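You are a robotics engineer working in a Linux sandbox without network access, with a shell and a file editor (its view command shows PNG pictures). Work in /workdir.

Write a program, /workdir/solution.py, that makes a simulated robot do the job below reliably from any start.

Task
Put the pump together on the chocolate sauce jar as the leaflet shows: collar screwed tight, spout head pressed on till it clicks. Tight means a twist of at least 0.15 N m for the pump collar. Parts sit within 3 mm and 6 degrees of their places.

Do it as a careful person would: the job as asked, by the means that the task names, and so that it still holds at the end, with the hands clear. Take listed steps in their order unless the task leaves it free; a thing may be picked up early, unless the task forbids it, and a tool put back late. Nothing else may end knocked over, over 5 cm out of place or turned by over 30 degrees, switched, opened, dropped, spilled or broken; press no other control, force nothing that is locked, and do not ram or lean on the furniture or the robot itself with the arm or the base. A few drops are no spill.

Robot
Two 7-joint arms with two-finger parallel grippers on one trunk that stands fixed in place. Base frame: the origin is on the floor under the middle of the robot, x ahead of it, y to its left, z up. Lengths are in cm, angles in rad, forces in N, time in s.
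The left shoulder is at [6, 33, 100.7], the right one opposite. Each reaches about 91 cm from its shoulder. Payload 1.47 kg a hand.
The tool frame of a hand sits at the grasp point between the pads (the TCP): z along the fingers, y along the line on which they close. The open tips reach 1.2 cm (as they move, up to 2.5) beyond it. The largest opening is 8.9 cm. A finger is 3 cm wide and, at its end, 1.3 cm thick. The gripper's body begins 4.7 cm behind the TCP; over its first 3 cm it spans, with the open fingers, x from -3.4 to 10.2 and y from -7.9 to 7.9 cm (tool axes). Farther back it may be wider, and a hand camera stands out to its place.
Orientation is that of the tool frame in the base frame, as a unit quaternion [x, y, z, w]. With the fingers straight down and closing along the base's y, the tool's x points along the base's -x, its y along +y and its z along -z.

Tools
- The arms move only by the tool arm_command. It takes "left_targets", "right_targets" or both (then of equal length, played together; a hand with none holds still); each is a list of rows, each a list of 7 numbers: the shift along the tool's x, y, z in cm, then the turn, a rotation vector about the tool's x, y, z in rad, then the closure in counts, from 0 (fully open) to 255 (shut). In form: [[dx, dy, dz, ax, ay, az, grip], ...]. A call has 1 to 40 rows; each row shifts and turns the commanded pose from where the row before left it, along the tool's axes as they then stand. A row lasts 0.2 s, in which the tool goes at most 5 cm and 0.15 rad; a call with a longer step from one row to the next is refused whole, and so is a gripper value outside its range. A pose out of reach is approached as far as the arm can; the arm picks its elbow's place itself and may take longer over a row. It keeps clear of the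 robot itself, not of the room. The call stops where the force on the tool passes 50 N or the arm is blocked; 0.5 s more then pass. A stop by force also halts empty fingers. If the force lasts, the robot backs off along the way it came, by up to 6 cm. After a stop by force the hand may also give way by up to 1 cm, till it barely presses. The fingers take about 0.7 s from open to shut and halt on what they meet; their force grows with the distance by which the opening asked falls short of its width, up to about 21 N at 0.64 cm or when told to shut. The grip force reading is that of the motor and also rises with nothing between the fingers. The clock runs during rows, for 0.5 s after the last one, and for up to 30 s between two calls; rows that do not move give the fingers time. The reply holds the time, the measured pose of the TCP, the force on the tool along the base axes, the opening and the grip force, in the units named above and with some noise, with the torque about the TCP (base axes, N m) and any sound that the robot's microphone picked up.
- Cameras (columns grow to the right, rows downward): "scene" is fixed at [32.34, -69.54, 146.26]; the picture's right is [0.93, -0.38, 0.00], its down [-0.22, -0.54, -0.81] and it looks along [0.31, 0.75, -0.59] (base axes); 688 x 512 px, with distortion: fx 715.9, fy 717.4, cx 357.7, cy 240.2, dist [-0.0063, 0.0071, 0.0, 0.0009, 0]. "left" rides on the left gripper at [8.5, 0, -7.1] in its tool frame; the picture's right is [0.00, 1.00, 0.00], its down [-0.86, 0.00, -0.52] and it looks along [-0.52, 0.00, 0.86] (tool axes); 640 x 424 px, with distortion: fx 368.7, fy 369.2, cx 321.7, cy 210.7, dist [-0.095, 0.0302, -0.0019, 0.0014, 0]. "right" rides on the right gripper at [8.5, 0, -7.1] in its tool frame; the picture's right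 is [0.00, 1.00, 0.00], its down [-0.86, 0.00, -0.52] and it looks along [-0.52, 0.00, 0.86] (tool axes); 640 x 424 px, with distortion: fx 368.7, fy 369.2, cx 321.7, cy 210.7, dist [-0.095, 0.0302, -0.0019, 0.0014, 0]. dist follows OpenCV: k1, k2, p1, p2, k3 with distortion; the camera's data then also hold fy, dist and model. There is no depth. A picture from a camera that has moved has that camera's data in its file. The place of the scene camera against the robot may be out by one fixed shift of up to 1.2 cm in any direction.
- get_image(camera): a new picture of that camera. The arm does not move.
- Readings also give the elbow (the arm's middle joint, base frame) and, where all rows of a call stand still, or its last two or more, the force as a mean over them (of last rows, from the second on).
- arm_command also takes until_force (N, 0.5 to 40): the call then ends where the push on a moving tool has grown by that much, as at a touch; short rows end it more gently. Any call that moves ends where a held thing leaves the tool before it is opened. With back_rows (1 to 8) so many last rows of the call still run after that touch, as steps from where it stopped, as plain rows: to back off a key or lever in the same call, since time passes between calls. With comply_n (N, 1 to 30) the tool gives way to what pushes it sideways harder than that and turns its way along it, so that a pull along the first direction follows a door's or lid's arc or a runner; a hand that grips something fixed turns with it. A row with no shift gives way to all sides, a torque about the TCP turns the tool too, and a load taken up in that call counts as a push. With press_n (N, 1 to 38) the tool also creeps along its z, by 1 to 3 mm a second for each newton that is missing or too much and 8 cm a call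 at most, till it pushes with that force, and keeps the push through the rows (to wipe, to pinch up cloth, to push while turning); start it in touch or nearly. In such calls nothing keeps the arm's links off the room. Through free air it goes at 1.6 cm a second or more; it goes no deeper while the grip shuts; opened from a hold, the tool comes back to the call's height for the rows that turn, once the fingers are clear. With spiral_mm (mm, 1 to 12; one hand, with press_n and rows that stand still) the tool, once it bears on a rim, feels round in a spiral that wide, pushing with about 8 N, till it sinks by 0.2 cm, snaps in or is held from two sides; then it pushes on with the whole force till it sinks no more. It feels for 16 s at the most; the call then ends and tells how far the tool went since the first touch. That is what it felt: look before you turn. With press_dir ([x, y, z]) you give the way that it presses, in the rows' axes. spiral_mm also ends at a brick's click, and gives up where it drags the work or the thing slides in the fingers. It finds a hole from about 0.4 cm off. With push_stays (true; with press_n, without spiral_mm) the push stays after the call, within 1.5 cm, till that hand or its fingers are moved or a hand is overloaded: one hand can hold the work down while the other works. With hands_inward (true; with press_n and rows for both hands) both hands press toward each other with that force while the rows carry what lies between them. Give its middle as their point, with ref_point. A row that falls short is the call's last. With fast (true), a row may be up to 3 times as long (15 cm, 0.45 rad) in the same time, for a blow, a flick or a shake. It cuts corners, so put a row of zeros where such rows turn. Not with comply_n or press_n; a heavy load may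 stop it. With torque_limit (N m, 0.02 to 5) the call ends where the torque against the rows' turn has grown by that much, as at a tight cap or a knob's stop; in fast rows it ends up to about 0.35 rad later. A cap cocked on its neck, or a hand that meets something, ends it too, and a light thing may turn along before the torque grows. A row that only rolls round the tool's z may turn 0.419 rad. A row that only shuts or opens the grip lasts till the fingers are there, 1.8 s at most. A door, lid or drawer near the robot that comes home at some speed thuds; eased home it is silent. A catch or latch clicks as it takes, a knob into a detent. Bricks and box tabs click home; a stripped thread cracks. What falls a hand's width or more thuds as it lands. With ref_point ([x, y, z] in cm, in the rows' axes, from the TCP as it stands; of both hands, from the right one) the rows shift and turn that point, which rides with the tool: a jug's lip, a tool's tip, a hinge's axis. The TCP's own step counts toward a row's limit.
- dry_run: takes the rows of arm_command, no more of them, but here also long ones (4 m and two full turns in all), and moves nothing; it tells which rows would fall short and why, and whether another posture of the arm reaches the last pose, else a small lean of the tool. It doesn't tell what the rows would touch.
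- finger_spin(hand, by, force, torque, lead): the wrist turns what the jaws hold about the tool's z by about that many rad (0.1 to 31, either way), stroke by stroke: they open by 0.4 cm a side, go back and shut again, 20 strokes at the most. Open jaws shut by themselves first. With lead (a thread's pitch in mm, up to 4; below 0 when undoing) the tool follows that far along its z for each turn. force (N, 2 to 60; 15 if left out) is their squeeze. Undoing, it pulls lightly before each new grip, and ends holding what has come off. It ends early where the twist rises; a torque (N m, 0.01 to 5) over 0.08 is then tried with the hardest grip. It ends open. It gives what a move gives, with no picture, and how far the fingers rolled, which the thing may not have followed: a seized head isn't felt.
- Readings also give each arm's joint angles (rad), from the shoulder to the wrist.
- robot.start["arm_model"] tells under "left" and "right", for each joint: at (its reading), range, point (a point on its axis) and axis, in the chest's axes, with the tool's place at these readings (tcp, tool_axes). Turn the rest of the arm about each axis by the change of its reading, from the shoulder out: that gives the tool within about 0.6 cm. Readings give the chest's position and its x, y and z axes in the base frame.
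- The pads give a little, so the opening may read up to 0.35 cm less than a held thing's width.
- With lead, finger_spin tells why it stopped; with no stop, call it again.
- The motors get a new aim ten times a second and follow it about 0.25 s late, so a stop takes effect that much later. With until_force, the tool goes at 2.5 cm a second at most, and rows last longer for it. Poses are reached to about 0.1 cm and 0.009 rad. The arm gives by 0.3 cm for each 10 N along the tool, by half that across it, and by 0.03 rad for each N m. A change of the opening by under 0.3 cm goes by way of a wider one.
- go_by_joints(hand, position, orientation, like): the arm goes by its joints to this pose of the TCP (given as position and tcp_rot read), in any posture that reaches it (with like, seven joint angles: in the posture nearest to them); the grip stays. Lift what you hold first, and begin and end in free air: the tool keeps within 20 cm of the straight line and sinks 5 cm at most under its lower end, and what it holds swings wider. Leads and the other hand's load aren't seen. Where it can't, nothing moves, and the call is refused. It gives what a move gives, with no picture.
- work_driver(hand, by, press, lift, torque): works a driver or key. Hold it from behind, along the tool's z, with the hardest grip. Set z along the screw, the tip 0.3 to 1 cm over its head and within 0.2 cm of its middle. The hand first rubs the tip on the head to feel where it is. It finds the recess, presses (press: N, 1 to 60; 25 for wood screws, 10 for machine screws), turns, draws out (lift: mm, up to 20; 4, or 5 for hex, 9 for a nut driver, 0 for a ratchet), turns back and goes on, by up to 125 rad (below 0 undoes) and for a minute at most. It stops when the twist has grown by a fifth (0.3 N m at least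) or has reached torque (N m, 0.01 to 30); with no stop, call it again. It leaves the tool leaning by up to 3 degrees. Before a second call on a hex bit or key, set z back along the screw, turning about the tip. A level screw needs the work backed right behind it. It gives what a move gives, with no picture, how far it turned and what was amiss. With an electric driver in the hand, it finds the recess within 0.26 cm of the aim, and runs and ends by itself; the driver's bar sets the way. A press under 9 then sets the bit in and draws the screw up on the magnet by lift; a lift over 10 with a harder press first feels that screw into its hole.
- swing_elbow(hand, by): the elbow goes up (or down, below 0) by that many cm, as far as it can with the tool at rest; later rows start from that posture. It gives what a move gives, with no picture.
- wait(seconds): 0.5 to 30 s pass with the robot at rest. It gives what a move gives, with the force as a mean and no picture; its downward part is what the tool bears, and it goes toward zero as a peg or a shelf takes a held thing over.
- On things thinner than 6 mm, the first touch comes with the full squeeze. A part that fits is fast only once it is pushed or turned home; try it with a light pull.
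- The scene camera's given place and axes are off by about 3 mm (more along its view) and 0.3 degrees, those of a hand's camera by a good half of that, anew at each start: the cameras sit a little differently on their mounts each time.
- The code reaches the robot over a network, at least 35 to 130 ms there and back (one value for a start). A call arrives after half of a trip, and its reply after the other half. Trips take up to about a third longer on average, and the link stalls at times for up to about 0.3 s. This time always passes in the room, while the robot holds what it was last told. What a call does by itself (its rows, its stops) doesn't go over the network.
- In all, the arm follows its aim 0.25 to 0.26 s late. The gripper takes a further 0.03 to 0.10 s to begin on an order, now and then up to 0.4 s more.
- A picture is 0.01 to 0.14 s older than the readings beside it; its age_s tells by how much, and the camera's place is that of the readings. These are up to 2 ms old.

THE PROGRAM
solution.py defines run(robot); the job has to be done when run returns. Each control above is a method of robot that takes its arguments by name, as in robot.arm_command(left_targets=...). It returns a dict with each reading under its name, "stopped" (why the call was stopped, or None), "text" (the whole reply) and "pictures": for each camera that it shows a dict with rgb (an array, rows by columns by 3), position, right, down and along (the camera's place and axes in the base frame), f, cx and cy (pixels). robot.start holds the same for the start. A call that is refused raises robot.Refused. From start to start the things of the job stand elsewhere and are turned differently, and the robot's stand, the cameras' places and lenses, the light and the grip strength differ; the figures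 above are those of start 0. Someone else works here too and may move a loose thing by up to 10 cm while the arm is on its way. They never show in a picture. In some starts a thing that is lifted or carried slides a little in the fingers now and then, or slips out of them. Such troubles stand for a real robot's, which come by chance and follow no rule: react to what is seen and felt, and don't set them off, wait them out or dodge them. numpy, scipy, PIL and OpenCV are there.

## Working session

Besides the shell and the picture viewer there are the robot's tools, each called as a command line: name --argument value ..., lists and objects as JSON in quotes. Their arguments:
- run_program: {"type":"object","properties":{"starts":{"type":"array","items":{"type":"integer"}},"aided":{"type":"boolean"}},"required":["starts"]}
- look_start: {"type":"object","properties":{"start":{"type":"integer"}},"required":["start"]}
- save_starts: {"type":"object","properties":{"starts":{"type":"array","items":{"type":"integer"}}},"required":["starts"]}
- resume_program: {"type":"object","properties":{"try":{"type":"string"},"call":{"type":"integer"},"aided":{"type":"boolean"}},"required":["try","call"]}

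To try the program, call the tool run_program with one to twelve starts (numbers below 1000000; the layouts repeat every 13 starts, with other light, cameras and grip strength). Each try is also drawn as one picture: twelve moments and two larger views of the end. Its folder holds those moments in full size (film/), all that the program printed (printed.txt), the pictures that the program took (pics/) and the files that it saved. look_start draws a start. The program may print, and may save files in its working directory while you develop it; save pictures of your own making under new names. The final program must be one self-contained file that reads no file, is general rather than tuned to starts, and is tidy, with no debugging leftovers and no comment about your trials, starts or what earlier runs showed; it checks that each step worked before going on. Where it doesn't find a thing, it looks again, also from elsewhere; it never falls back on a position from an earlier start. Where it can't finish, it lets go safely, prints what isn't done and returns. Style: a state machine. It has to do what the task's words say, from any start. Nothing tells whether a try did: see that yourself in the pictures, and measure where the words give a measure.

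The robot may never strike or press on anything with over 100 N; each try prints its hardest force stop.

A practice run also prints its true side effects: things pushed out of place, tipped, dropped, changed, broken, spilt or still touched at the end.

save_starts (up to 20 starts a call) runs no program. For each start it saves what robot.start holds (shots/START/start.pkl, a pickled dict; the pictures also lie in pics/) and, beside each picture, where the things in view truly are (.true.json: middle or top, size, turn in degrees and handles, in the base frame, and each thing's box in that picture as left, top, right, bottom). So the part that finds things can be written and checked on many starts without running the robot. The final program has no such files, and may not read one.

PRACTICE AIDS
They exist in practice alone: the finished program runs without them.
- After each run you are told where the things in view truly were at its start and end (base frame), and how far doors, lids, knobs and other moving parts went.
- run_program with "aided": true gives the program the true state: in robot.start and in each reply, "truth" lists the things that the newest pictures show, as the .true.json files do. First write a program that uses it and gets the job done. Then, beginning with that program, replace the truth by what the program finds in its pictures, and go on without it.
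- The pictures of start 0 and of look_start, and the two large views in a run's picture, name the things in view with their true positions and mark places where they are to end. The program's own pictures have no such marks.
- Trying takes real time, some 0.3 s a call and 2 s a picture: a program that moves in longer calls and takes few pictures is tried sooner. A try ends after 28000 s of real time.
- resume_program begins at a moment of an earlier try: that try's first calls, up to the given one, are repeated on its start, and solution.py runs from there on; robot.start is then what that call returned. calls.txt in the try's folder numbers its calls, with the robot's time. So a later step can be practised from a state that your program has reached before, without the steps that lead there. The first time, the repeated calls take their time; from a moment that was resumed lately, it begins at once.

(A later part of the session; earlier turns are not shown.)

```bash
cd /workdir && cat src/c_parts.py src/d_vision.py
```

```text
# ---------------------------------------------------------------------------
# The things of the job. A thing's frame sits at the middle of its lower end, with z up
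# as it is fitted; x points along the spout, or to the middle of the jar's label.
# ---------------------------------------------------------------------------


def turned_profile(*profile):
    """Cones (foot, top, foot radius, top radius) for a profile of (height, radius) pairs."""
    return [(UP * h0, UP * h1, r0, r1) for (h0, r0), (h1, r1) in zip(profile, profile[1:]) if h1 > h0]


@dataclass(frozen=True)
class Hold:
    """A place to hold a part: where the fingers cross its axis, its width there, and a cost."""
    height: float
    width: float
    cost: float = 0.0


@dataclass(eq=False)
class Thing:
    name: str
    colour: str
    cones: list
    bores: list = field(default_factory=list)  # (height, radius) of the holes in its end faces
    rests: list = field(default_factory=list)  # (tip, roll) in degrees for the ways it can rest on the board
    least_support: float = 0.55  # the share of its outline that must show for it to count as seen
    holds: list = field(default_factory=list)
    tilt: float = 45.0  # the fingers' best tilt for fitting it
    entry: float = 0.0  # height of its origin over the jar's foot where it first meets the pump,
    release: float = 0.0  # below which the hand may let it go,
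    seat: float = 0.0  # and once it is fitted

    @property
    def length(self):
        return max(top[2] for _, top, _, _ in self.cones)

    @property
    def middle(self):
        return UP * self.length / 2

    def looks_round(self, pose):
        """Whether turning it about the vertical would change nothing."""
        return abs(pose.axis[2]) > 0.99 and all(top[0] == 0 for _, top, _, _ in self.cones)

    def cones_at(self, pose):
        return [(pose.apply(foot), pose.apply(top), r0, r1) for foot, top, r0, r1 in self.cones]

    def spheres(self, pose):
        return np.array([[*(foot + (top - foot) * s), radius]
                         for foot, top, radius in cylinders_of({self: pose})
                         for s in np.linspace(0, 1, 2 + int(np.linalg.norm(top - foot) / 2.5))])

    def lowest(self, pose):
        return min(end[2] - radius * np.linalg.norm(unit(top - foot)[:2])
                   for foot, top, r0, r1 in self.cones_at(pose) for end, radius in ((foot, r0), (top, r1)))

    def resting(self, tip, roll):
        """Its pose when rolled about its axis and tipped over towards x, resting on the origin."""
        R = rotation([0.0, np.radians(tip), 0.0]) @ yaw(roll)
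        pose = Pose(-R @ self.middle, R)
        return pose.raised(-self.lowest(pose))

    def line_of(self, hold):
        """Points on the stretches of its axis where it is as wide as the hold."""
        return np.concatenate([np.linspace(foot, top, 30) for foot, top, r0, r1 in self.cones
                               if max(abs(2 * r0 - hold.width), abs(2 * r1 - hold.width)) < 0.15])

    def right_way_up(self, held):
        """A part's pose in the tool frame; the spring has no top, so either end will do."""
        if self is SPRING and held.axis[0] < held.axis[2]:
            return held @ Pose(UP * self.length, np.diag([-1.0, 1.0, -1.0]))
        return held


def cones_of(poses, *without):
    return [cone for thing, pose in poses.items() if thing not in without for cone in thing.cones_at(pose)]


def cylinders_of(poses, *without):
    return [(foot, top, max(r0, r1)) for foot, top, r0, r1 in cones_of(poses, *without)]


JAR_RADIUS = 5.58
JAR_SHOULDER = 11.62
LABEL_HEIGHTS = (3.4, 9.0)
LABEL_HALF_ANGLE = 78
NECK_TOP = 13.9
FLANGE_TOP = 14.9
BORE_RADIUS = 1.05
THREAD_PITCH = 0.3
THREAD_LENGTH = 0.9
SPOUT = [(np.array([1.0, 0, 1.75]), np.array([5.0, 0, 1.75]), 0.4, 0.4),
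         (np.array([5.0, 0, 1.75]), np.array([6.0, 0, 0.85]), 0.4, 0.4)]
STANDS = ((3.4, 1.67, 0.69), (1.2, 1.55, 1.0), (1.35, 0.5, 0.0))  # height, radius and bore of the board's fittings

JAR = Thing(
    "jar", "any",
    turned_profile((0, JAR_RADIUS), (JAR_SHOULDER, JAR_RADIUS), (12.45, 4.8), (12.45, 1.77), (NECK_TOP, 1.77)))
BARREL = Thing(
    "barrel", "white",
    turned_profile((0, 0.5), (0.3, 0.67), (3.6, 0.67), (4.85, 1.4), (11.2, 1.4), (11.2, 1.8), (12.3, 1.8)),
    bores=[(12.3, 1.32)], rests=[(87, 0), (180, 0)],
    holds=[Hold(9.4, 2.8), Hold(8.6, 2.8, 0.3), Hold(12.0, 3.55, 0.5), Hold(6.0, 2.8, 0.2), Hold(1.8, 1.34, 1.0)],
    tilt=90, entry=NECK_TOP, release=7.6, seat=2.6)
SPRING = Thing(
    "spring", "metal", turned_profile((0, 0.87), (3.85, 0.87)),
    rests=[(0, 0), (90, 0)], least_support=0.42,
    holds=[Hold(4.4, 1.77), Hold(3.6, 1.77, 0.2), Hold(1.9, 1.77), Hold(0.25, 1.77, 0.2)],
    entry=FLANGE_TOP, release=14.2, seat=7.9)
PLUNGER = Thing(
    "plunger", "red",
    turned_profile((0, 0.8), (0.25, 1.0), (1.25, 1.0), (1.25, 0.575), (8.3, 0.575), (8.5, 0.5)),
    rests=[(0, 0), (93, 0)],
    holds=[Hold(7.6, 1.13), Hold(5.5, 1.13, 0.2), Hold(3.2, 1.13, 0.3), Hold(0.3, 2.0, 0.3)],
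    entry=FLANGE_TOP, release=13.0, seat=11.9)
COLLAR = Thing(
    "collar", "dark", turned_profile((0, 2.39), (2.9, 2.33)),
    bores=[(2.9, 0.645), (0, 1.95)], rests=[(0, 0), (90, 0), (180, 0)],
    holds=[Hold(3.25, 4.75), Hold(2.0, 4.75, 0.3), Hold(0.5, 4.75)],
    entry=20.4, release=13.6, seat=12.55)
HEAD = Thing(
    "spout head", "dark",
    turned_profile((0, 1.28), (2.4, 1.28), (2.4, 1.9), (2.85, 1.9), (3.1, 1.62)) + SPOUT,
    bores=[(0, 0.6)], rests=[(0, 0), (75.5, 79.5), (75.5, -79.5), (75.5, 180), (180, 0)],
    holds=[Hold(3.3, 3.75), Hold(3.8, 3.75, 0.3), Hold(2.0, 3.75, 0.3), Hold(0.0, 2.56, 0.3)],
    entry=20.4, release=19.0, seat=19.15)
PARTS = (BARREL, SPRING, PLUNGER, COLLAR, HEAD)


# ---------------------------------------------------------------------------
# Pictures, and fitting the things' shapes to the edges in them
# ---------------------------------------------------------------------------

CAMERA_PLACE = np.array([8.5, 0.0, -7.1])
CAMERA_LOOK = unit(np.array([-0.52, 0.0, 0.86]))
MOUNT_SPREAD = np.array([0.15, 0.15, 0.25, 0.003, 0.003, 0.003])
TRIALS = np.random.default_rng(0).normal(size=(900, 6)) * np.linspace(0, 1.3, 900)[:, None] ** 0.3


def ramp(x, low, high):
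    return np.clip((x - low) / (high - low), 0.0, 1.0)


def disc(radius):
    return cv2.getStructuringElement(cv2.MORPH_ELLIPSE, (2 * int(radius) + 1,) * 2)


def circle(axis, angles):
    """Unit vectors across the axis at these angles, and the directions in which they turn."""
    u = unit(np.cross([0.0, 1.0, 1e-3], axis))
    v = np.cross(axis, u)
    cos, sin = np.cos(angles)[:, None], np.sin(angles)[:, None]
    return cos * u + sin * v, cos * v - sin * u


def within(cones, points):
    inside = np.zeros(points.shape[:-1], bool)
    for foot, top, r0, r1 in cones:
        offset, length = points - foot, np.linalg.norm(top - foot)
        height = offset @ ((top - foot) / length)
        radius = r0 + (r1 - r0) * height / length - 0.03
        inside |= (height > 0) & (height < length) & ((offset ** 2).sum(-1) - height ** 2 < radius ** 2)
    return inside


def sample(image, pixels):
    return cv2.remap(image, pixels.astype(np.float32), None, cv2.INTER_LINEAR, borderMode=cv2.BORDER_REPLICATE)


class View:
    """A hand camera's picture, its colours judged against the wood of the board."""

    def __init__(self, arm, picture):
        self.arm = arm
        self.given = Pose(picture["position"], np.c_[picture["right"], picture["down"], picture["along"]])
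        self.focal = np.array([picture["f"], picture["fy"]])
        self.centre = np.array([picture["cx"], picture["cy"]])
        self.dist = np.array(picture["dist"], float)

        rgb = cv2.GaussianBlur(picture["rgb"].astype(np.float32), (0, 0), 0.8)
        r, g, b = np.log(rgb + 4).transpose(2, 0, 1)
        wood = (np.abs(r - g - 0.3) < 0.2) & (np.abs(b - g + 0.5) < 0.25) & (g > 4.1)
        warm, cool, light = (c - np.median(c[wood] if wood.any() else c) for c in (r - g, b - g, g))
        self.image = np.dstack([rgb / np.exp(np.median(g - light)), np.clip(warm, -0.25, 0.0) * 1.2])
        self.light = light
        pale, red = ramp(cool, 0.08, 0.22), ramp(warm + cool / 2, 0.3, 0.5)
        other = np.maximum(pale, ramp(-light, 0.65, 0.95))
        self.colours = {
            "any": np.maximum(other, red),
            "white": pale * ramp(light, -0.6, -0.1) * (1 - red),
            "dark": ramp(-warm, 0.05, 0.19) * ramp(-light, 0.0, 0.35),
            "metal": cv2.morphologyEx(ramp(cool, 0.05, 0.16) * (1 - red), cv2.MORPH_CLOSE, disc(4)),
            "red": red}
        self.carried = {one.load.part: one.pose @ one.load.held for one in (arm, arm.other) if one.load}
        self.free = self.without_hands()
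        self.table = self.table_top()

    @property
    def camera(self):
        error = self.arm.mount_error
        return self.given @ Pose(error[:3], rotation(error[3:]))

    def project(self, points):
        camera = self.camera
        local = (points - camera.p) @ camera.R
        x, y = np.moveaxis(np.clip(local[..., :2] / np.maximum(local[..., 2:], 0.5), -2, 2), -1, 0)
        k1, k2, p1, p2, k3 = self.dist
        r2 = x * x + y * y
        radial = 1 + r2 * (k1 + r2 * (k2 + r2 * k3))
        return np.stack([x * radial + 2 * p1 * x * y + p2 * (r2 + 2 * x * x),
                         y * radial + 2 * p2 * x * y + p1 * (r2 + 2 * y * y)], -1) * self.focal + self.centre

    def ray(self, pixel):
        plain = cv2.undistortPoints(((pixel - self.centre) / self.focal).reshape(1, 1, 2), np.eye(3), self.dist)
        return self.camera.R @ unit(np.append(plain, 1.0))

    def at_height(self, pixel, height):
        ray = self.ray(pixel)
        return self.camera.p + ray * (height - self.camera.p[2]) / min(ray[2], -0.05)

    def scale(self, point):
        """Pixels to the cm at that point."""
        return self.focal[0] / max((point - self.camera.p) @ self.camera.axis, 3.0)

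    def shows(self, pixels, mask):
        height, width = mask.shape
        x, y = np.moveaxis(np.round(pixels).astype(int), -1, 0)
        return (x >= 0) & (x < width) & (y >= 0) & (y < height) & (mask[y.clip(0, height - 1), x.clip(0, width - 1)] > 0)

    def silhouette(self, cones, margin=0):
        mask = np.zeros(np.add(self.light.shape, 2 * margin), np.uint8)
        for foot, top, r0, r1 in cones:
            across, _ = circle(unit(top - foot), np.linspace(0, 2 * np.pi, 32))
            corners = np.round((self.project(np.r_[foot + r0 * across, top + r1 * across]) + margin) * 8)
            cv2.fillConvexPoly(mask, cv2.convexHull(corners.astype(np.int32)), 1, shift=3)
        return mask

    def without_hands(self):
        mask = np.ones(self.light.shape, np.uint8)
        for arm in (self.arm, self.arm.other):
            for foot, top, half in hand_boxes(arm.opening):
                corners = arm.pose.apply([end + half * np.array(signs) for end in (foot, top)
                                          for signs in itertools.product((-1, 1), repeat=3)])
                if ((corners - self.given.p) @ self.given.axis).min() > 1.5:
                    cv2.fillConvexPoly(mask, cv2.convexHull(self.project(corners).astype(np.int32)), 0)
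        return cv2.erode(mask, disc(3), borderValue=0) > 0

    def table_top(self):
        count, labels, stats, _ = cv2.connectedComponentsWithStats((self.colours["any"] < 0.3).astype(np.uint8))
        mask = np.zeros(labels.shape, np.uint8)
        if count > 1:
            areas = stats[1:, cv2.CC_STAT_AREA]
            wood = np.isin(labels, 1 + np.flatnonzero(areas > areas.max() / 5))
            cv2.fillConvexPoly(mask, cv2.convexHull(cv2.findNonZero(wood.astype(np.uint8))), 1)
        return cv2.erode(mask, disc(3)) > 0


def contour(thing, eye, spacing):
    """Points on the thing's rims and side lines as seen from eye, each with the line's direction."""
    rims = {(0.0, 0.0, height, radius): UP for height, radius in thing.bores}
    points, directions = [], []
    for foot, top, r0, r1 in thing.cones:
        axis, length = unit(top - foot), np.linalg.norm(top - foot)
        rims.update({(*foot, r0): axis, (*top, r1): axis})
        (u,), (v,) = circle(axis, np.zeros(1))
        x, y, z = (eye - foot) @ u, (eye - foot) @ v, (eye - foot) @ axis
        grazing = (r0 + (r1 - r0) * z / length) / (np.hypot(x, y) + 1e-9)
        if abs(grazing) < 1:
            for across in circle(axis, np.arctan2(y, x) + np.arccos(grazing) * np.array([-1, 1]))[0]:
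                a, b = foot + r0 * across, top + r1 * across
                line = np.linspace(a, b, 2 + int(length / spacing))[1:-1]
                points.append(line)
                directions.append(np.broadcast_to(unit(b - a), line.shape))
    for (*centre, radius), axis in rims.items():
        across, along = circle(axis, np.arange(0, 2 * np.pi, spacing / radius))
        points.append(centre + radius * across)
        directions.append(along)
    return np.concatenate(points), np.concatenate(directions)


class Trace:
    """A thing's visible edges in one view, and how much the picture is an edge to either side."""

    def __init__(self, view, thing, pose, covers, reach):
        self.view, self.reach = view, reach
        eye, cones = view.camera.p, thing.cones_at(pose)
        spacing = np.clip(3 / view.scale(pose.apply(thing.middle)), 0.08, 0.25)
        local, directions = contour(thing, pose.inverse().apply(eye), spacing)
        points = pose.apply(local)
        pixels = view.project(points)
        along = (view.project(pose.apply(local + 0.01 * spacing * directions)) - pixels) * 100
        normals = unit(along + 1e-9) @ [[0, 1], [-1, 0]]
        evenly = np.diff(np.cumsum(np.linalg.norm(along, axis=1)) // 3.5, prepend=0) > 0
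        keep = np.flatnonzero(evenly & view.shows(pixels, view.free))
        steps = np.geomspace(0.7, 16, 36)[:, None] - 0.6
        sight = points[keep, None] + unit(eye - points[keep])[:, None] * steps
        keep = keep[~within([*cones, *covers, *cones_of(view.carried, thing)], sight).any(1)]
        self.points, self.pixels, self.normals = local[keep], pixels[keep], normals[keep]

        shape = view.silhouette(cones)
        ahead, behind = (view.shows(self.pixels + side * self.normals, shape) for side in (2.5, -2.5))
        self.normals[ahead & ~behind] *= -1
        self.outline = ahead != behind
        self.strength = self.edge_strength(thing.colour) if len(keep) else np.zeros((0, 2 * reach + 1))

    def edge_strength(self, colour):
        view, width = self.view, 2 * self.reach + 1
        offsets = np.arange(-self.reach - 4, self.reach + 5)[:, None]
        pixels = self.pixels[:, None] + self.normals[:, None] * offsets
        image, own = sample(view.image, pixels), sample(view.colours[colour], pixels)
        slope = np.linalg.norm(image[:, 5:5 + width] - image[:, 3:3 + width], axis=-1)
        leaving = sum(own[:, 4 - k:4 - k + width] - own[:, 4 + k:4 + k + width] for k in (2, 3, 4)) / 3
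        slope *= np.where(self.outline[:, None], 0.12 + np.maximum(leaving, 0), 0.0 if colour == "metal" else 0.5)
        return slope / (slope + 0.12) * view.shows(pixels[:, 4:-4], view.free)

    def offsets(self, pose):
        """How far out along their normals the edges lie with the thing at this pose."""
        return ((self.view.project(pose.apply(self.points)) - self.pixels) * self.normals).sum(1)

    def peaks(self):
        """The offset of the nearest clear edge in the picture for each edge point, and its strength."""
        rows = np.arange(len(self.points))
        nearness = np.exp(-(np.arange(1 - self.reach, self.reach) / 3.0) ** 2)
        inner = self.strength[:, 1:-1]
        crest = (inner >= self.strength[:, :-2]) & (inner > self.strength[:, 2:])
        best = (inner * crest * nearness).argmax(1) + 1
        before, at, after = (self.strength[rows, best + k] for k in (-1, 0, 1))
        fraction = np.clip((after - before) / (2 * (2 * at - before - after) + 1e-9), -0.5, 0.5)
        return best - self.reach + fraction, at * crest[rows, best - 1]


@dataclass
class Fit:
    pose: Pose
    support: float = 0.0  # the share of the outline that lies on an edge in the pictures
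    detail: float = 0.0  # the same for the edges inside the outline
    good: bool = False
    traces: list = field(default_factory=list)

    @property
    def quality(self):
        return self.support + self.detail / 2


def shifts(spread, *directions):
    return [np.r_[spread * np.asarray(direction), 0, 0, 0] for direction in directions]


def turns(degrees, *axes):
    return [np.r_[0, 0, 0, np.radians(degrees) * np.asarray(axis)] for axis in axes]


def fit(thing, guess, views, freedoms, pivot=None, covers=()):
    """The pose near guess at which the thing's edges lie best on those in the views.

    Each freedom is a shift and a turn about the pivot, as large as the guess may be off.
    Cones in covers may hide the thing. The search narrows until it is within a pixel or two,
    and least squares take it from there.
    """
    freedoms, count = np.array(freedoms), len(freedoms)
    pivot = guess.p if pivot is None else pivot

    def place(x):
        move = x @ freedoms
        return guess.turned(rotation(move[3:]), pivot).shifted(move[:3])

    def traced(x, reach):
        traces = [Trace(view, thing, place(x), covers, reach) for view in views]
        slopes = [np.concatenate([t.offsets(place(x + 1e-3 * e)) for t in traces]) * 1e3 for e in np.eye(count)]
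        return traces, np.array(slopes).T

    x, span = np.zeros(count), 24.0
    while span > 1:
        reach = int(2.2 * span) + 2
        traces, J = traced(x, reach)
        if len(J) < 12:
            return Fit(guess)
        span = min(span, 1.5 * np.sqrt((J ** 2).sum(1).mean()))
        spread = np.linalg.cholesky(np.linalg.inv(np.eye(count) + J.T @ J / len(J) / span ** 2))
        trials = TRIALS[:, :count] @ spread.T
        strength = cv2.GaussianBlur(np.concatenate([t.strength for t in traces]), (0, 1), span / 4, sigmaY=1)
        columns = np.clip(np.round(trials @ J.T).astype(int) + reach, 0, 2 * reach)
        votes = strength[np.arange(len(J)), columns].mean(1)
        x = x + trials[(30 * votes / (votes.max() + 1e-9) - ((x + trials) ** 2).sum(1) / 2).argmax()]
        span /= 2.2
    for _ in range(3):
        traces, J = traced(x, 4)
        if len(J) < 12:
            return Fit(guess)
        found, strength = np.concatenate([t.peaks() for t in traces], 1)
        step = np.zeros(count)
        for _ in range(6):
            weight = strength / (1 + (found - J @ step) ** 2) ** 2 * 400 / max(len(J), 100)
            step = np.linalg.solve(J.T @ (J * weight[:, None]) + np.eye(count), J.T @ (found * weight) - x)
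        x = x + step
    outline = np.concatenate([t.outline for t in traces])
    on_edge = (np.abs(found - J @ step) < 1.6) & (strength > 0.2)
    support, detail = (on_edge[kind].sum() / max(kind.sum(), 12) for kind in (outline, ~outline))
    return Fit(place(x), support, detail, support > thing.least_support, traces)


def calibrate(pose, fits, arms):
    """Settle how each camera sits on its mount, from one still thing fitted view by view."""
    traces = [trace for one in fits for trace in one.traces]
    peaks = [trace.peaks() for trace in traces]

    def misfit(x):
        for arm, error in zip(arms, x[3:].reshape(-1, 6)):
            arm.mount_error = error * MOUNT_SPREAD
        errors = [(trace.offsets(pose.shifted(x[:3])) - found) * strength * (np.abs(found) < 1.5) / 3
                  for trace, (found, strength) in zip(traces, peaks)]
        return np.concatenate(errors + [x[3:]])

    best = least_squares(misfit, np.zeros(3 + 6 * len(arms))).x
    misfit(best)
    return pose.shifted(best[:3])
```

```bash
cd /workdir && cat src/d2_search.py src/d3_choice.py
```

```text
# ---------------------------------------------------------------------------
# Finding things
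# ---------------------------------------------------------------------------

LEVEL = np.eye(3)[:2]
MARGIN = 200


def find_jar(views):
    """The jar, from its shoulder: the widest round patch that is not wood. None if not seen."""
    fits = [Fit(None)]
    for view in views:
        patch = (view.colours["any"] > 0.5) & view.table & view.free
        depth = cv2.distanceTransform(patch.astype(np.uint8), cv2.DIST_L2, 5)
        for _ in range(2):
            _, radius, _, pixel = cv2.minMaxLoc(depth)
            if radius > 25:
                cv2.circle(depth, pixel, int(2 * radius), 0, -1)
                ray = view.ray(np.array(pixel))
                shoulder = view.camera.p + ray * view.focal[0] * JAR_RADIUS / radius / (ray @ view.camera.axis)
                rough = fit(JAR, Pose(shoulder - UP * JAR_SHOULDER), [view], shifts(0.6, *LEVEL) + shifts(2.0, ray))
                fits.append(fit(JAR, rough.pose, views, shifts(0.6, *LEVEL, UP)))
    best = max(fits, key=lambda one: one.support)
    return best.pose if best.good else None


def find_label(views, jar):
    """The heading of the label's middle, from the steps in brightness at its ends. None if neither shows."""
    outward = circle(UP, np.radians(np.arange(360)))[0]
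    wall = jar.p + JAR_RADIUS * outward + np.linspace(*LABEL_HEIGHTS, 24)[:, None, None] * UP
    score = np.zeros(360)
    for view in views:
        pixels = view.project(wall)
        seen = view.shows(pixels, view.free) & ((unit(view.camera.p - wall) * outward).sum(-1) > 0.25)
        light = sample(view.light, pixels)
        step = sum(np.roll(light, -k, 1) - np.roll(light, k, 1) for k in (1, 2, 3, 4)) / 4
        low, high = np.percentile(step * np.roll(seen, 4, 1) * np.roll(seen, -4, 1), [35, 65], axis=0)
        score += np.roll(np.maximum(low, 0), LABEL_HALF_ANGLE) + np.roll(np.maximum(-high, 0), -LABEL_HALF_ANGLE)
    near = score.argmax() + np.arange(-4, 5)
    return np.average(near, weights=score[near % 360] ** 2) if score.max() > 0.35 else None


def find_stands(view, jar, covers):
    """Cylinders for the board's wooden fittings, found by the circles of their tops."""
    grid = jar.p + np.dstack([*np.mgrid[-15:18:0.1, -33:33:0.1], np.zeros((330, 660))])
    offsets = np.mgrid[-2:2.05:0.1, -2:2.05:0.1]
    distance, stands = np.hypot(*offsets), []
    for height, radius, bore in STANDS:
        hidden = cv2.dilate(view.silhouette(covers + [(*stand, stand[2]) for stand in stands]), disc(3))
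        pixels = view.project(grid + UP * height)
        slopes = np.gradient(sample(view.light, pixels)) * view.shows(pixels, view.free & view.table & (hidden == 0))
        slopes /= np.hypot(*slopes) + 0.02
        rims = (np.abs(distance - bore) < 0.08) * np.sign(bore) - (np.abs(distance - radius) < 0.08)
        kernels = offsets / (distance + 1e-9) * rims / np.abs(rims).sum()
        score = sum(cv2.filter2D(slope, -1, kernel) for slope, kernel in zip(slopes, kernels))
        stands += [(foot, foot + UP * height, radius)
                   for foot in grid[(score > 0.55) & (score == cv2.dilate(score, disc(15)))]]
    return stands


def match(part, pose, view, evidence, centre, slack):
    """How well the part's silhouette fills a patch round that pixel, and the pose where it does so best."""
    middle = pose.apply(part.middle)
    shape = view.silhouette(part.cones_at(pose.shifted(view.at_height(centre, middle[2]) - middle)), MARGIN)
    x, y, w, h = np.array(cv2.boundingRect(shape)) + [-6, -6, 12, 12]
    slack = min(slack, x, y, shape.shape[1] - x - w, shape.shape[0] - y - h)
    if slack < 0:
        return 0.0, pose
    inside = shape[y:y + h, x:x + w]
    around = cv2.dilate(inside, disc(5)) - inside
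    kernel = (inside / inside.sum() - around / around.sum()).astype(np.float32) / 2
    scores = cv2.matchTemplate(evidence[y - slack:y + h + slack, x - slack:x + w + slack], kernel, cv2.TM_CCORR)
    _, score, _, offset = cv2.minMaxLoc(scores)
    return score, pose.shifted(view.at_height(centre + offset - slack, middle[2]) - middle)


def sightings(part, view, height, covers):
    """(Score, pose) for the ways in which the part, resting at that height, matches a patch of its colour."""
    hidden = cv2.dilate(view.silhouette(covers + cones_of(view.carried)), disc(4))
    colour, known = view.colours[part.colour], view.free & view.table & (hidden == 0)
    evidence = np.pad((2 * colour - 1) * known, MARGIN).astype(np.float32)
    patches = cv2.morphologyEx(((colour > 0.5) & known).astype(np.uint8), cv2.MORPH_OPEN, disc(2))
    _, _, stats, centres = cv2.connectedComponentsWithStats(patches)
    rests, found = [part.resting(*rest) for rest in part.rests], []
    for (_, _, wide, tall, area), centre in zip(stats[1:], centres[1:]):
        if 1.5 < area / view.scale(view.at_height(centre, height + 2)) ** 2 < 130:
            for rest in rests:
                turned = [Pose(UP * height, yaw(turn)) @ rest for turn in range(0, 1 if part.looks_round(rest) else 360, 12)]
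                found.append(max((match(part, pose, view, evidence, centre, max(wide, tall) // 2 + 4) for pose in turned),
                                 key=lambda way: way[0]))
    return found


class Bench:
    """What is known of the things: the jar, the parts fitted to it, and where the others are."""

    def __init__(self):
        self.jar = None
        self.fitted = []
        self.places = {}
        self.stands = []
        self.in_the_way = None

    @property
    def part(self):
        """The part to be handled now."""
        return self.in_the_way or PARTS[len(self.fitted)]

    @property
    def floor(self):
        return self.jar.p[2]

    @property
    def far_edge(self):
        return self.jar.p[0] + 21

    @property
    def pump(self):
        return {JAR: self.jar, **{part: self.jar.raised(part.seat) for part in self.fitted}}

    @property
    def poses(self):
        return {**self.pump, **self.places}

    def obstacles(self, *without):
        return Obstacles(self.floor, self.far_edge + 4, self.stands + cylinders_of(self.poses, *without))

    def alone(self, part):
        """Just this part as an obstacle, on a floor at its lowest point."""
        pose = self.places[part]
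        return Obstacles(part.lowest(pose), np.inf, cylinders_of({part: pose}))

    def see_jar(self, views):
        """Bring the jar's place up to date, and tell whether it was seen."""
        def fitted_near(place):
            guess = Pose([*place[:2], self.floor], self.jar.R)
            return fit(JAR, guess, views, shifts(0.4, *LEVEL), covers=cones_of(self.poses, JAR))

        seen = fitted_near(self.jar.p)
        if not seen.good and (elsewhere := find_jar(views)):
            seen = fitted_near(elsewhere.p)
        if seen.good:
            self.jar = seen.pose
        return seen.good

    def see_label(self, views):
        label = find_label(views, self.jar)
        if label is not None:
            self.jar = Pose(self.jar.p, yaw(label))
        return label is not None

    def see_stands(self, views):
        for view in views:
            found = find_stands(view, self.jar, cones_of(self.poses))
            self.stands = found + [stand for stand in self.stands
                                   if all(np.linalg.norm(stand[0] - new[0]) > 2.5 for new in found)]

    def see_loose(self, part, views):
        """Bring a loose part's place up to date, and tell whether it was seen."""
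        expected = [self.places.pop(part)] if part in self.places else []
        covers = cones_of(self.poses)
        found = sorted((way for view in views for way in sightings(part, view, self.floor, covers)),
                       key=lambda way: -way[0])
        guesses = expected + [pose for score, pose in found if score > 0.3 and pose.p[0] < self.far_edge + 4][:10]
        if not guesses:
            return False

        def fitted_near(guess, *freedoms):
            spin = [] if part.looks_round(guess) else turns(6, UP)
            if part is HEAD and abs(guess.axis[2]) < 0.5 and not freedoms:
                spin += turns(25 if guess.R[2, 0] > 0.5 else 2, guess.axis)
            return fit(part, guess, views, [*shifts(0.4, *LEVEL), *spin, *freedoms], guess.apply(part.middle), covers)

        fits = [fitted_near(guess) for guess in guesses]
        best = max(fits, key=lambda one: one.quality + one.good + 0.1 * bool(expected and one is fits[0]))
        if not best.good and len(views) > 1:
            askew = fitted_near(best.pose, *shifts(0.7, UP), *turns(8, *LEVEL)[:2 if part is HEAD else 0])
            best = askew if askew.support > 0.7 else best
        if best.good:
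            self.places[part] = best.pose
        return best.good

    def see_on_pump(self, part, view):
        """The part's pose if it stands on the pump, fitted or not; else None."""
        covers = cones_of(self.poses, part)
        freedoms = shifts(0.4, UP) + shifts(0.15, *(LEVEL if view.camera.axis[2] < -0.9 else [view.camera.R[:, 0]]))
        if part is HEAD:
            freedoms += turns(10, UP)
        fits = [fit(part, Pose(self.jar.p + UP * height, yaw(turn)), [view], freedoms, covers=covers)
                for height in (part.seat, part.seat + 0.9) for turn in range(0, 360, 20 if part is HEAD else 360)]
        best = max(fits, key=lambda one: one.quality)
        if not best.good and part in (COLLAR, HEAD):
            perched = [fit(part, Pose(self.jar.p + UP * height, yaw(turn)), [view],
                           shifts(0.4, *LEVEL, UP) + turns(12, *LEVEL, UP), covers=covers)
                       for height in (part.entry - 0.3, part.seat + 2) for turn in range(0, 360, 30 if part is HEAD else 360)]
            best = max(perched, key=lambda one: one.quality)
        return best.pose if best.good and best.pose.p[2] > self.floor + part.seat - 0.6 else None

    def see_spring_in_barrel(self, view):
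        """The spring's pose if its coils streak the far wall of the bore, which is otherwise smooth; else None."""
        away = heading(self.jar.p - view.camera.p)
        outward = circle(UP, np.radians(away + np.arange(-60, 61, 5)))[0]
        wall = self.jar.p + BORE_RADIUS * outward + (SPRING.seat + np.linspace(2.0, 4.2, 23))[:, None, None] * UP
        streaks = np.abs(view.light - cv2.GaussianBlur(view.light, (0, 0), 1.5))
        return self.jar.raised(SPRING.seat) if np.percentile(sample(streaks, view.project(wall)), 80) > 0.032 else None

    def see_rod_tip(self, views):
        guess = self.poses[PLUNGER]
        seen = fit(PLUNGER, guess, views, shifts(0.2, *LEVEL, UP) + turns(1.5, *LEVEL),
                   guess.apply(PLUNGER.middle), cones_of(self.poses, PLUNGER))
        return (seen.pose if seen.good else guess).apply(UP * PLUNGER.length)

    def see_in_hand(self, arm, views):
        """The held part in the tool frame, or None. The pictures count the more, the more it has slid."""
        tool, part = arm.pose, arm.load.part
        before, (x, y, z), pads = tool @ arm.load.held, tool.R.T, tool.apply(UP)

        def fitted_near(guess, spread):
            freedoms = shifts(0.25 * spread, x, z) + shifts(0.06, y) + turns(3.5 * spread, y)
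            return fit(part, guess, views, freedoms + (turns(4, UP) if part is HEAD else []),
                       pads, cones_of(self.poses, part))

        best = fitted_near(before, 1)
        if best.support < 0.68:
            slid = [fitted_near(before.turned(rotation(y * np.radians(swing)), pads).shifted(x * across + z * out), 2)
                    for swing in range(-30, 31, 15) for across in (-1.2, 0, 1.2) for out in (0, 1.3)]
            best = fitted_near(max([best, *slid], key=lambda one: one.quality).pose, 1)
        slide = np.linalg.norm(best.pose.p - before.p)
        return tool.inverse() @ before.towards(best.pose, slide ** 2 / (slide ** 2 + 0.2 ** 2)) if best.good else None


# ---------------------------------------------------------------------------
# Choosing how to take, fit and set down the part whose turn it is
# ---------------------------------------------------------------------------

HOLD_AXES = np.array([tool_axes(azimuth, tilt) for tilt in range(-180, 180, 15) for azimuth in range(0, 360, 10)])
DETOUR_COST = 2.0


@dataclass
class Grasp:
    cost: float
    held: Pose  # the part in the tool frame
    width: float
    opening: float
    fits: bool  # whether the part can go on the pump in this grasp
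    arm: Arm = None

    def tool(self, part_pose):
        return part_pose @ self.held.inverse()


def facing(arm, bench):
    return heading(bench.jar.p - arm.model.shoulder)


def fitting_tilt(part, held):
    """The fingers' tilt when they hold the part upright."""
    x, _, z = part.right_way_up(held).axis
    return np.degrees(np.arctan2(x, -z))


def can_fit(bench, helds, width):
    """For each of these poses in the tool frame, whether the hand can set the part on the pump so, and open again."""
    part, pump = bench.part, Obstacles(bench.floor, np.inf, cylinders_of(bench.pump))
    tilts = np.array([fitting_tilt(part, held) for held in helds])
    tools = [bench.jar.raised(part.release) @ part.right_way_up(held).inverse() for held in helds]
    hands = placed(np.r_[hand_spheres(width), hand_spheres(width + 2.0)], *stacked(tools))
    return (tilts > 25) & (tilts < 110) & (pump.gap(hands) > 0.3)


def placements(arm, bench, held):
    """(Cost, turn) for the ways in which the arm can hold the part upright over the pump, the best first."""
    offsets = np.arange(-60, 61, 15)
    headings = facing(arm, bench) - held.inverse().azimuth + offsets
    costs = np.abs(offsets) / 150 + arm.strains(
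        [Pose(bench.jar.p + UP * bench.part.entry, yaw(turn)) @ held.inverse() for turn in headings])
    if bench.part is HEAD:
        costs += np.abs(wrap(headings - heading(bench.jar.R[:, 0]))) / 100
    return [(costs[i], headings[i]) for i in costs.argsort() if np.isfinite(costs[i])]


def ways_down(part, held, width):
    """(Cost, tool pose) for the ways to set the part down on the origin, not upside down, the best first."""
    hand, ways = np.r_[hand_spheres(width), hand_spheres(width + 2.0)], []
    for tilt in range(-40, 61, 5):
        tool = Pose(np.zeros(3), tool_axes(0, tilt))
        pose = tool @ held
        fall = max(0.0, part.lowest(pose) + 0.1 - (tool.apply(hand[:, :3])[:, 2] - hand[:, 3]).min())
        askew = min(abs(np.degrees(np.arccos(np.clip(pose.axis[2], -1, 1))) - tip) for tip, _ in part.rests if tip < 120)
        middle = pose.apply(part.middle)
        ways.append((askew / 15 + 2 * fall + max(0.0, middle[2] - part.lowest(pose) - max(part.length / 2, 2.5)),
                     tool.shifted([*-middle[:2], fall - part.lowest(pose)])))
    return sorted(ways, key=lambda way: way[0])


def set_downs(arm, bench):
    """Tool poses that leave the arm's load on a free spot of the board, the best first."""
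    load = arm.load
    costs, tools = zip(*((cost, Pose(bench.jar.p + [x, arm.side * y, 0], yaw(turn)) @ tool)
                         for cost, tool in ways_down(load.part, load.held, load.width)[:3]
                         for x in (-9, -5, -1) for y in (-13, 13, 17, 21, 25) for turn in range(0, 360, 30)))
    spheres = np.r_[hand_spheres(load.width + 2.0), load.part.spheres(load.held)]
    gap = bench.obstacles().gap_to_things(placed(spheres, *stacked(tools)))
    costs = costs + arm.strains(tools) + np.where(gap > 0.8, np.maximum(0, 6 - gap) / 2, np.inf)
    return [tools[i] for i in costs.argsort() if np.isfinite(costs[i])]


def clear_grasps(bench):
    """The grasps for which the hand can come down on the part where it is: the best for each turn of the hand."""
    part, pose = bench.part, bench.places[bench.part]
    others, itself = bench.obstacles(part), bench.alone(part)
    R = pose.R @ HOLD_AXES
    R = R[(R[:, 2, 2] < -0.45) & (np.abs(R[:, 2, 1]) < 0.45)]
    rise = unit(UP - R[:, :, 1] * R[:, 2:, 1])
    tilts = np.array([fitting_tilt(part, Pose(pose.p, axes.T @ pose.R)) for axes in R])
    slant = np.minimum(np.abs(tilts - part.tilt) / 45, 1.5) + 3 * np.abs(R[:, 2, 1])
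    least, best = np.full(len(R), np.inf), {}
    for short, slack, hold in itertools.product((0.0, 1.3, 2.6), (2.2, 1.1), part.holds):
        shut, opened = hand_spheres(hold.width + 0.5), hand_spheres(hold.width + slack)
        p = pose.apply(UP * hold.height) - R[:, :, 2] * short
        sunk = np.clip(hold.width / 7, 0.2, 0.5) - itself.gap_to_floor(placed(np.r_[shut, opened], p, R))
        p += rise * np.maximum(sunk, 0)[:, None] / rise[:, 2:]
        x, _, z = np.einsum("nmi,nij->jnm", pose.apply(part.line_of(hold)) - p[:, None], R)
        bite = np.minimum(1.5 - np.abs(x), tip_reach(hold.width) - z).max(1)
        costs = slant + hold.cost + short / 3 + (2.2 - slack) / 2 + 2 * np.maximum(0, 1.0 - bite)
        helds = [Pose(*tool).inverse() @ pose for tool in zip(p, R)]
        fits = can_fit(bench, helds, hold.width)
        costs += DETOUR_COST * ~fits
        worth = np.flatnonzero((bite > 0.35) & (costs < least))
        way = np.concatenate([placed(hand, (p + rise * up)[worth], R[worth])
                              for hand, up in [(shut, 0), *((opened, up) for up in (0, 1, 2, 4, 7, 10))]], 1)
        for i, gap, own_gap in zip(worth, others.gap_to_things(way), itself.gap_to_things(way)):
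            cost = costs[i] + max(0, 1.8 - gap)
            if gap > 0.25 and own_gap > 0.1 and cost < least[i]:
                least[i] = cost
                best[i] = Grasp(cost, helds[i], hold.width, hold.width + slack, fits[i])
    return list(best.values())


def best_grasps(arms, bench, failures):
    """The grasps in which an arm can take the part and then fit it, or else set it down better, the best first."""
    part, pose = bench.part, bench.places[bench.part]
    options = clear_grasps(bench)
    tools = [option.tool(pose) for option in options]
    grasps = [replace(option, arm=arm, cost=option.cost + strain + max(0, 12 - arm.side * pose.p[1]) / 40
                      + 2 * sum(tool.is_near(failure, 3, 35) for failure in failures))
              for arm in (arms if options else ()) for option, tool, strain in zip(options, tools, arm.strains(tools))
              if np.isfinite(strain)]
    best = []
    for grasp in sorted(grasps, key=lambda grasp: grasp.cost):
        if len(best) >= 8 and grasp.cost > best[7].cost:
            break
        held = part.right_way_up(grasp.held)
        ways = placements(grasp.arm, bench, held) if grasp.fits else ways_down(part, held, grasp.width)
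        if ways and (grasp.fits or ways[0][0] < 3):
            grasp.cost += ways[0][0]
            best = sorted([*best, grasp], key=lambda grasp: grasp.cost)
    return best


def touching_tools(bench, count=20000):
    """Poses (p, R), drawn at random, at which the shut finger tips skim the board and meet the part but nothing else."""
    part, pose, hand = bench.part, bench.places[bench.part], hand_spheres(0.0)
    draw = np.random.default_rng(0).uniform
    angles = draw([-180, -55, -35], [180, 40, 35], (count, 3))
    R = Rotation.from_euler("ZYX", angles, degrees=True).as_matrix() @ tool_axes(0, 0)
    p = pose.apply(part.middle * draw(0.2, 1.8, (count, 1))) + draw(-2, 2, (count, 3)) - 2 * R[:, :, 2]
    p[:, 2] += 0.25 - bench.obstacles().gap_to_floor(placed(hand, p, R))
    hands = placed(hand, p, R)
    keep = (bench.obstacles(part).gap_to_things(hands) > 0.25) & (bench.alone(part).gap_to_things(hands) < -0.45)
    return p[keep], R[keep]


def best_nudges(arms, bench):
    """(Arm, start, end) for strokes of the shut finger tips that shove the part to more room, the best first."""
    part, pose, hand = bench.part, bench.places[bench.part], hand_spheres(0.0)
    others, middle = bench.obstacles(part), pose.apply(part.middle)
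    tools, strokes = list(zip(*touching_tools(bench)))[:90], []
    for way in circle(UP, np.radians(np.arange(0, 360, 15)))[0]:
        shoves = np.linspace(0, 6, 9)[:, None] * way
        room = others.gap_to_things(np.array([part.spheres(pose.shifted(shove)) for shove in shoves]))
        x, y, _ = (middle + shoves - bench.jar.p).T
        worth = (np.minimum(others.gap_to_things(np.c_[middle + shoves, np.zeros(9)][:, None]), 8)
                 - np.maximum(0, x) / 2 - 2 * np.maximum(0, -11 - x) - np.maximum(0, np.abs(y) - 27))
        gains = np.where(np.minimum.accumulate(room) > min(room[0], 0) - 0.3, worth - worth[0], 0)
        for p, R in tools if gains.max() > 1 else ():
            line = p + np.arange(-12, 7, 0.75)[:, None] * way
            hands = placed(hand, line, np.broadcast_to(R, (len(line), 3, 3)))
            first = max(0, (bench.alone(part).gap_to_things(hands) < 0).argmax() - 2)
            gaps = np.minimum.accumulate(others.gap_to_things(hands[first:first + 11]))[2:]
            gain = np.where(gaps > 0.25, gains - np.maximum(0, 1.2 - gaps), 0)
            off_middle = abs(np.cross(way, p + 2 * R[:, 2] - middle)[2]) / part.length
            if gain.max() > 0.5:
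                strokes.append((4 * off_middle - gain.max(), Pose(line[first], R), Pose(line[first + 2 + gain.argmax()], R)))
    nudges = [(cost + strain, arm, start, end) for arm in (arms if strokes else ())
              for (cost, start, end), strain in zip(strokes, arm.strains([start for _, start, _ in strokes]))
              if np.isfinite(strain)]
    return [nudge[1:] for nudge in sorted(nudges, key=lambda nudge: nudge[0])]
```

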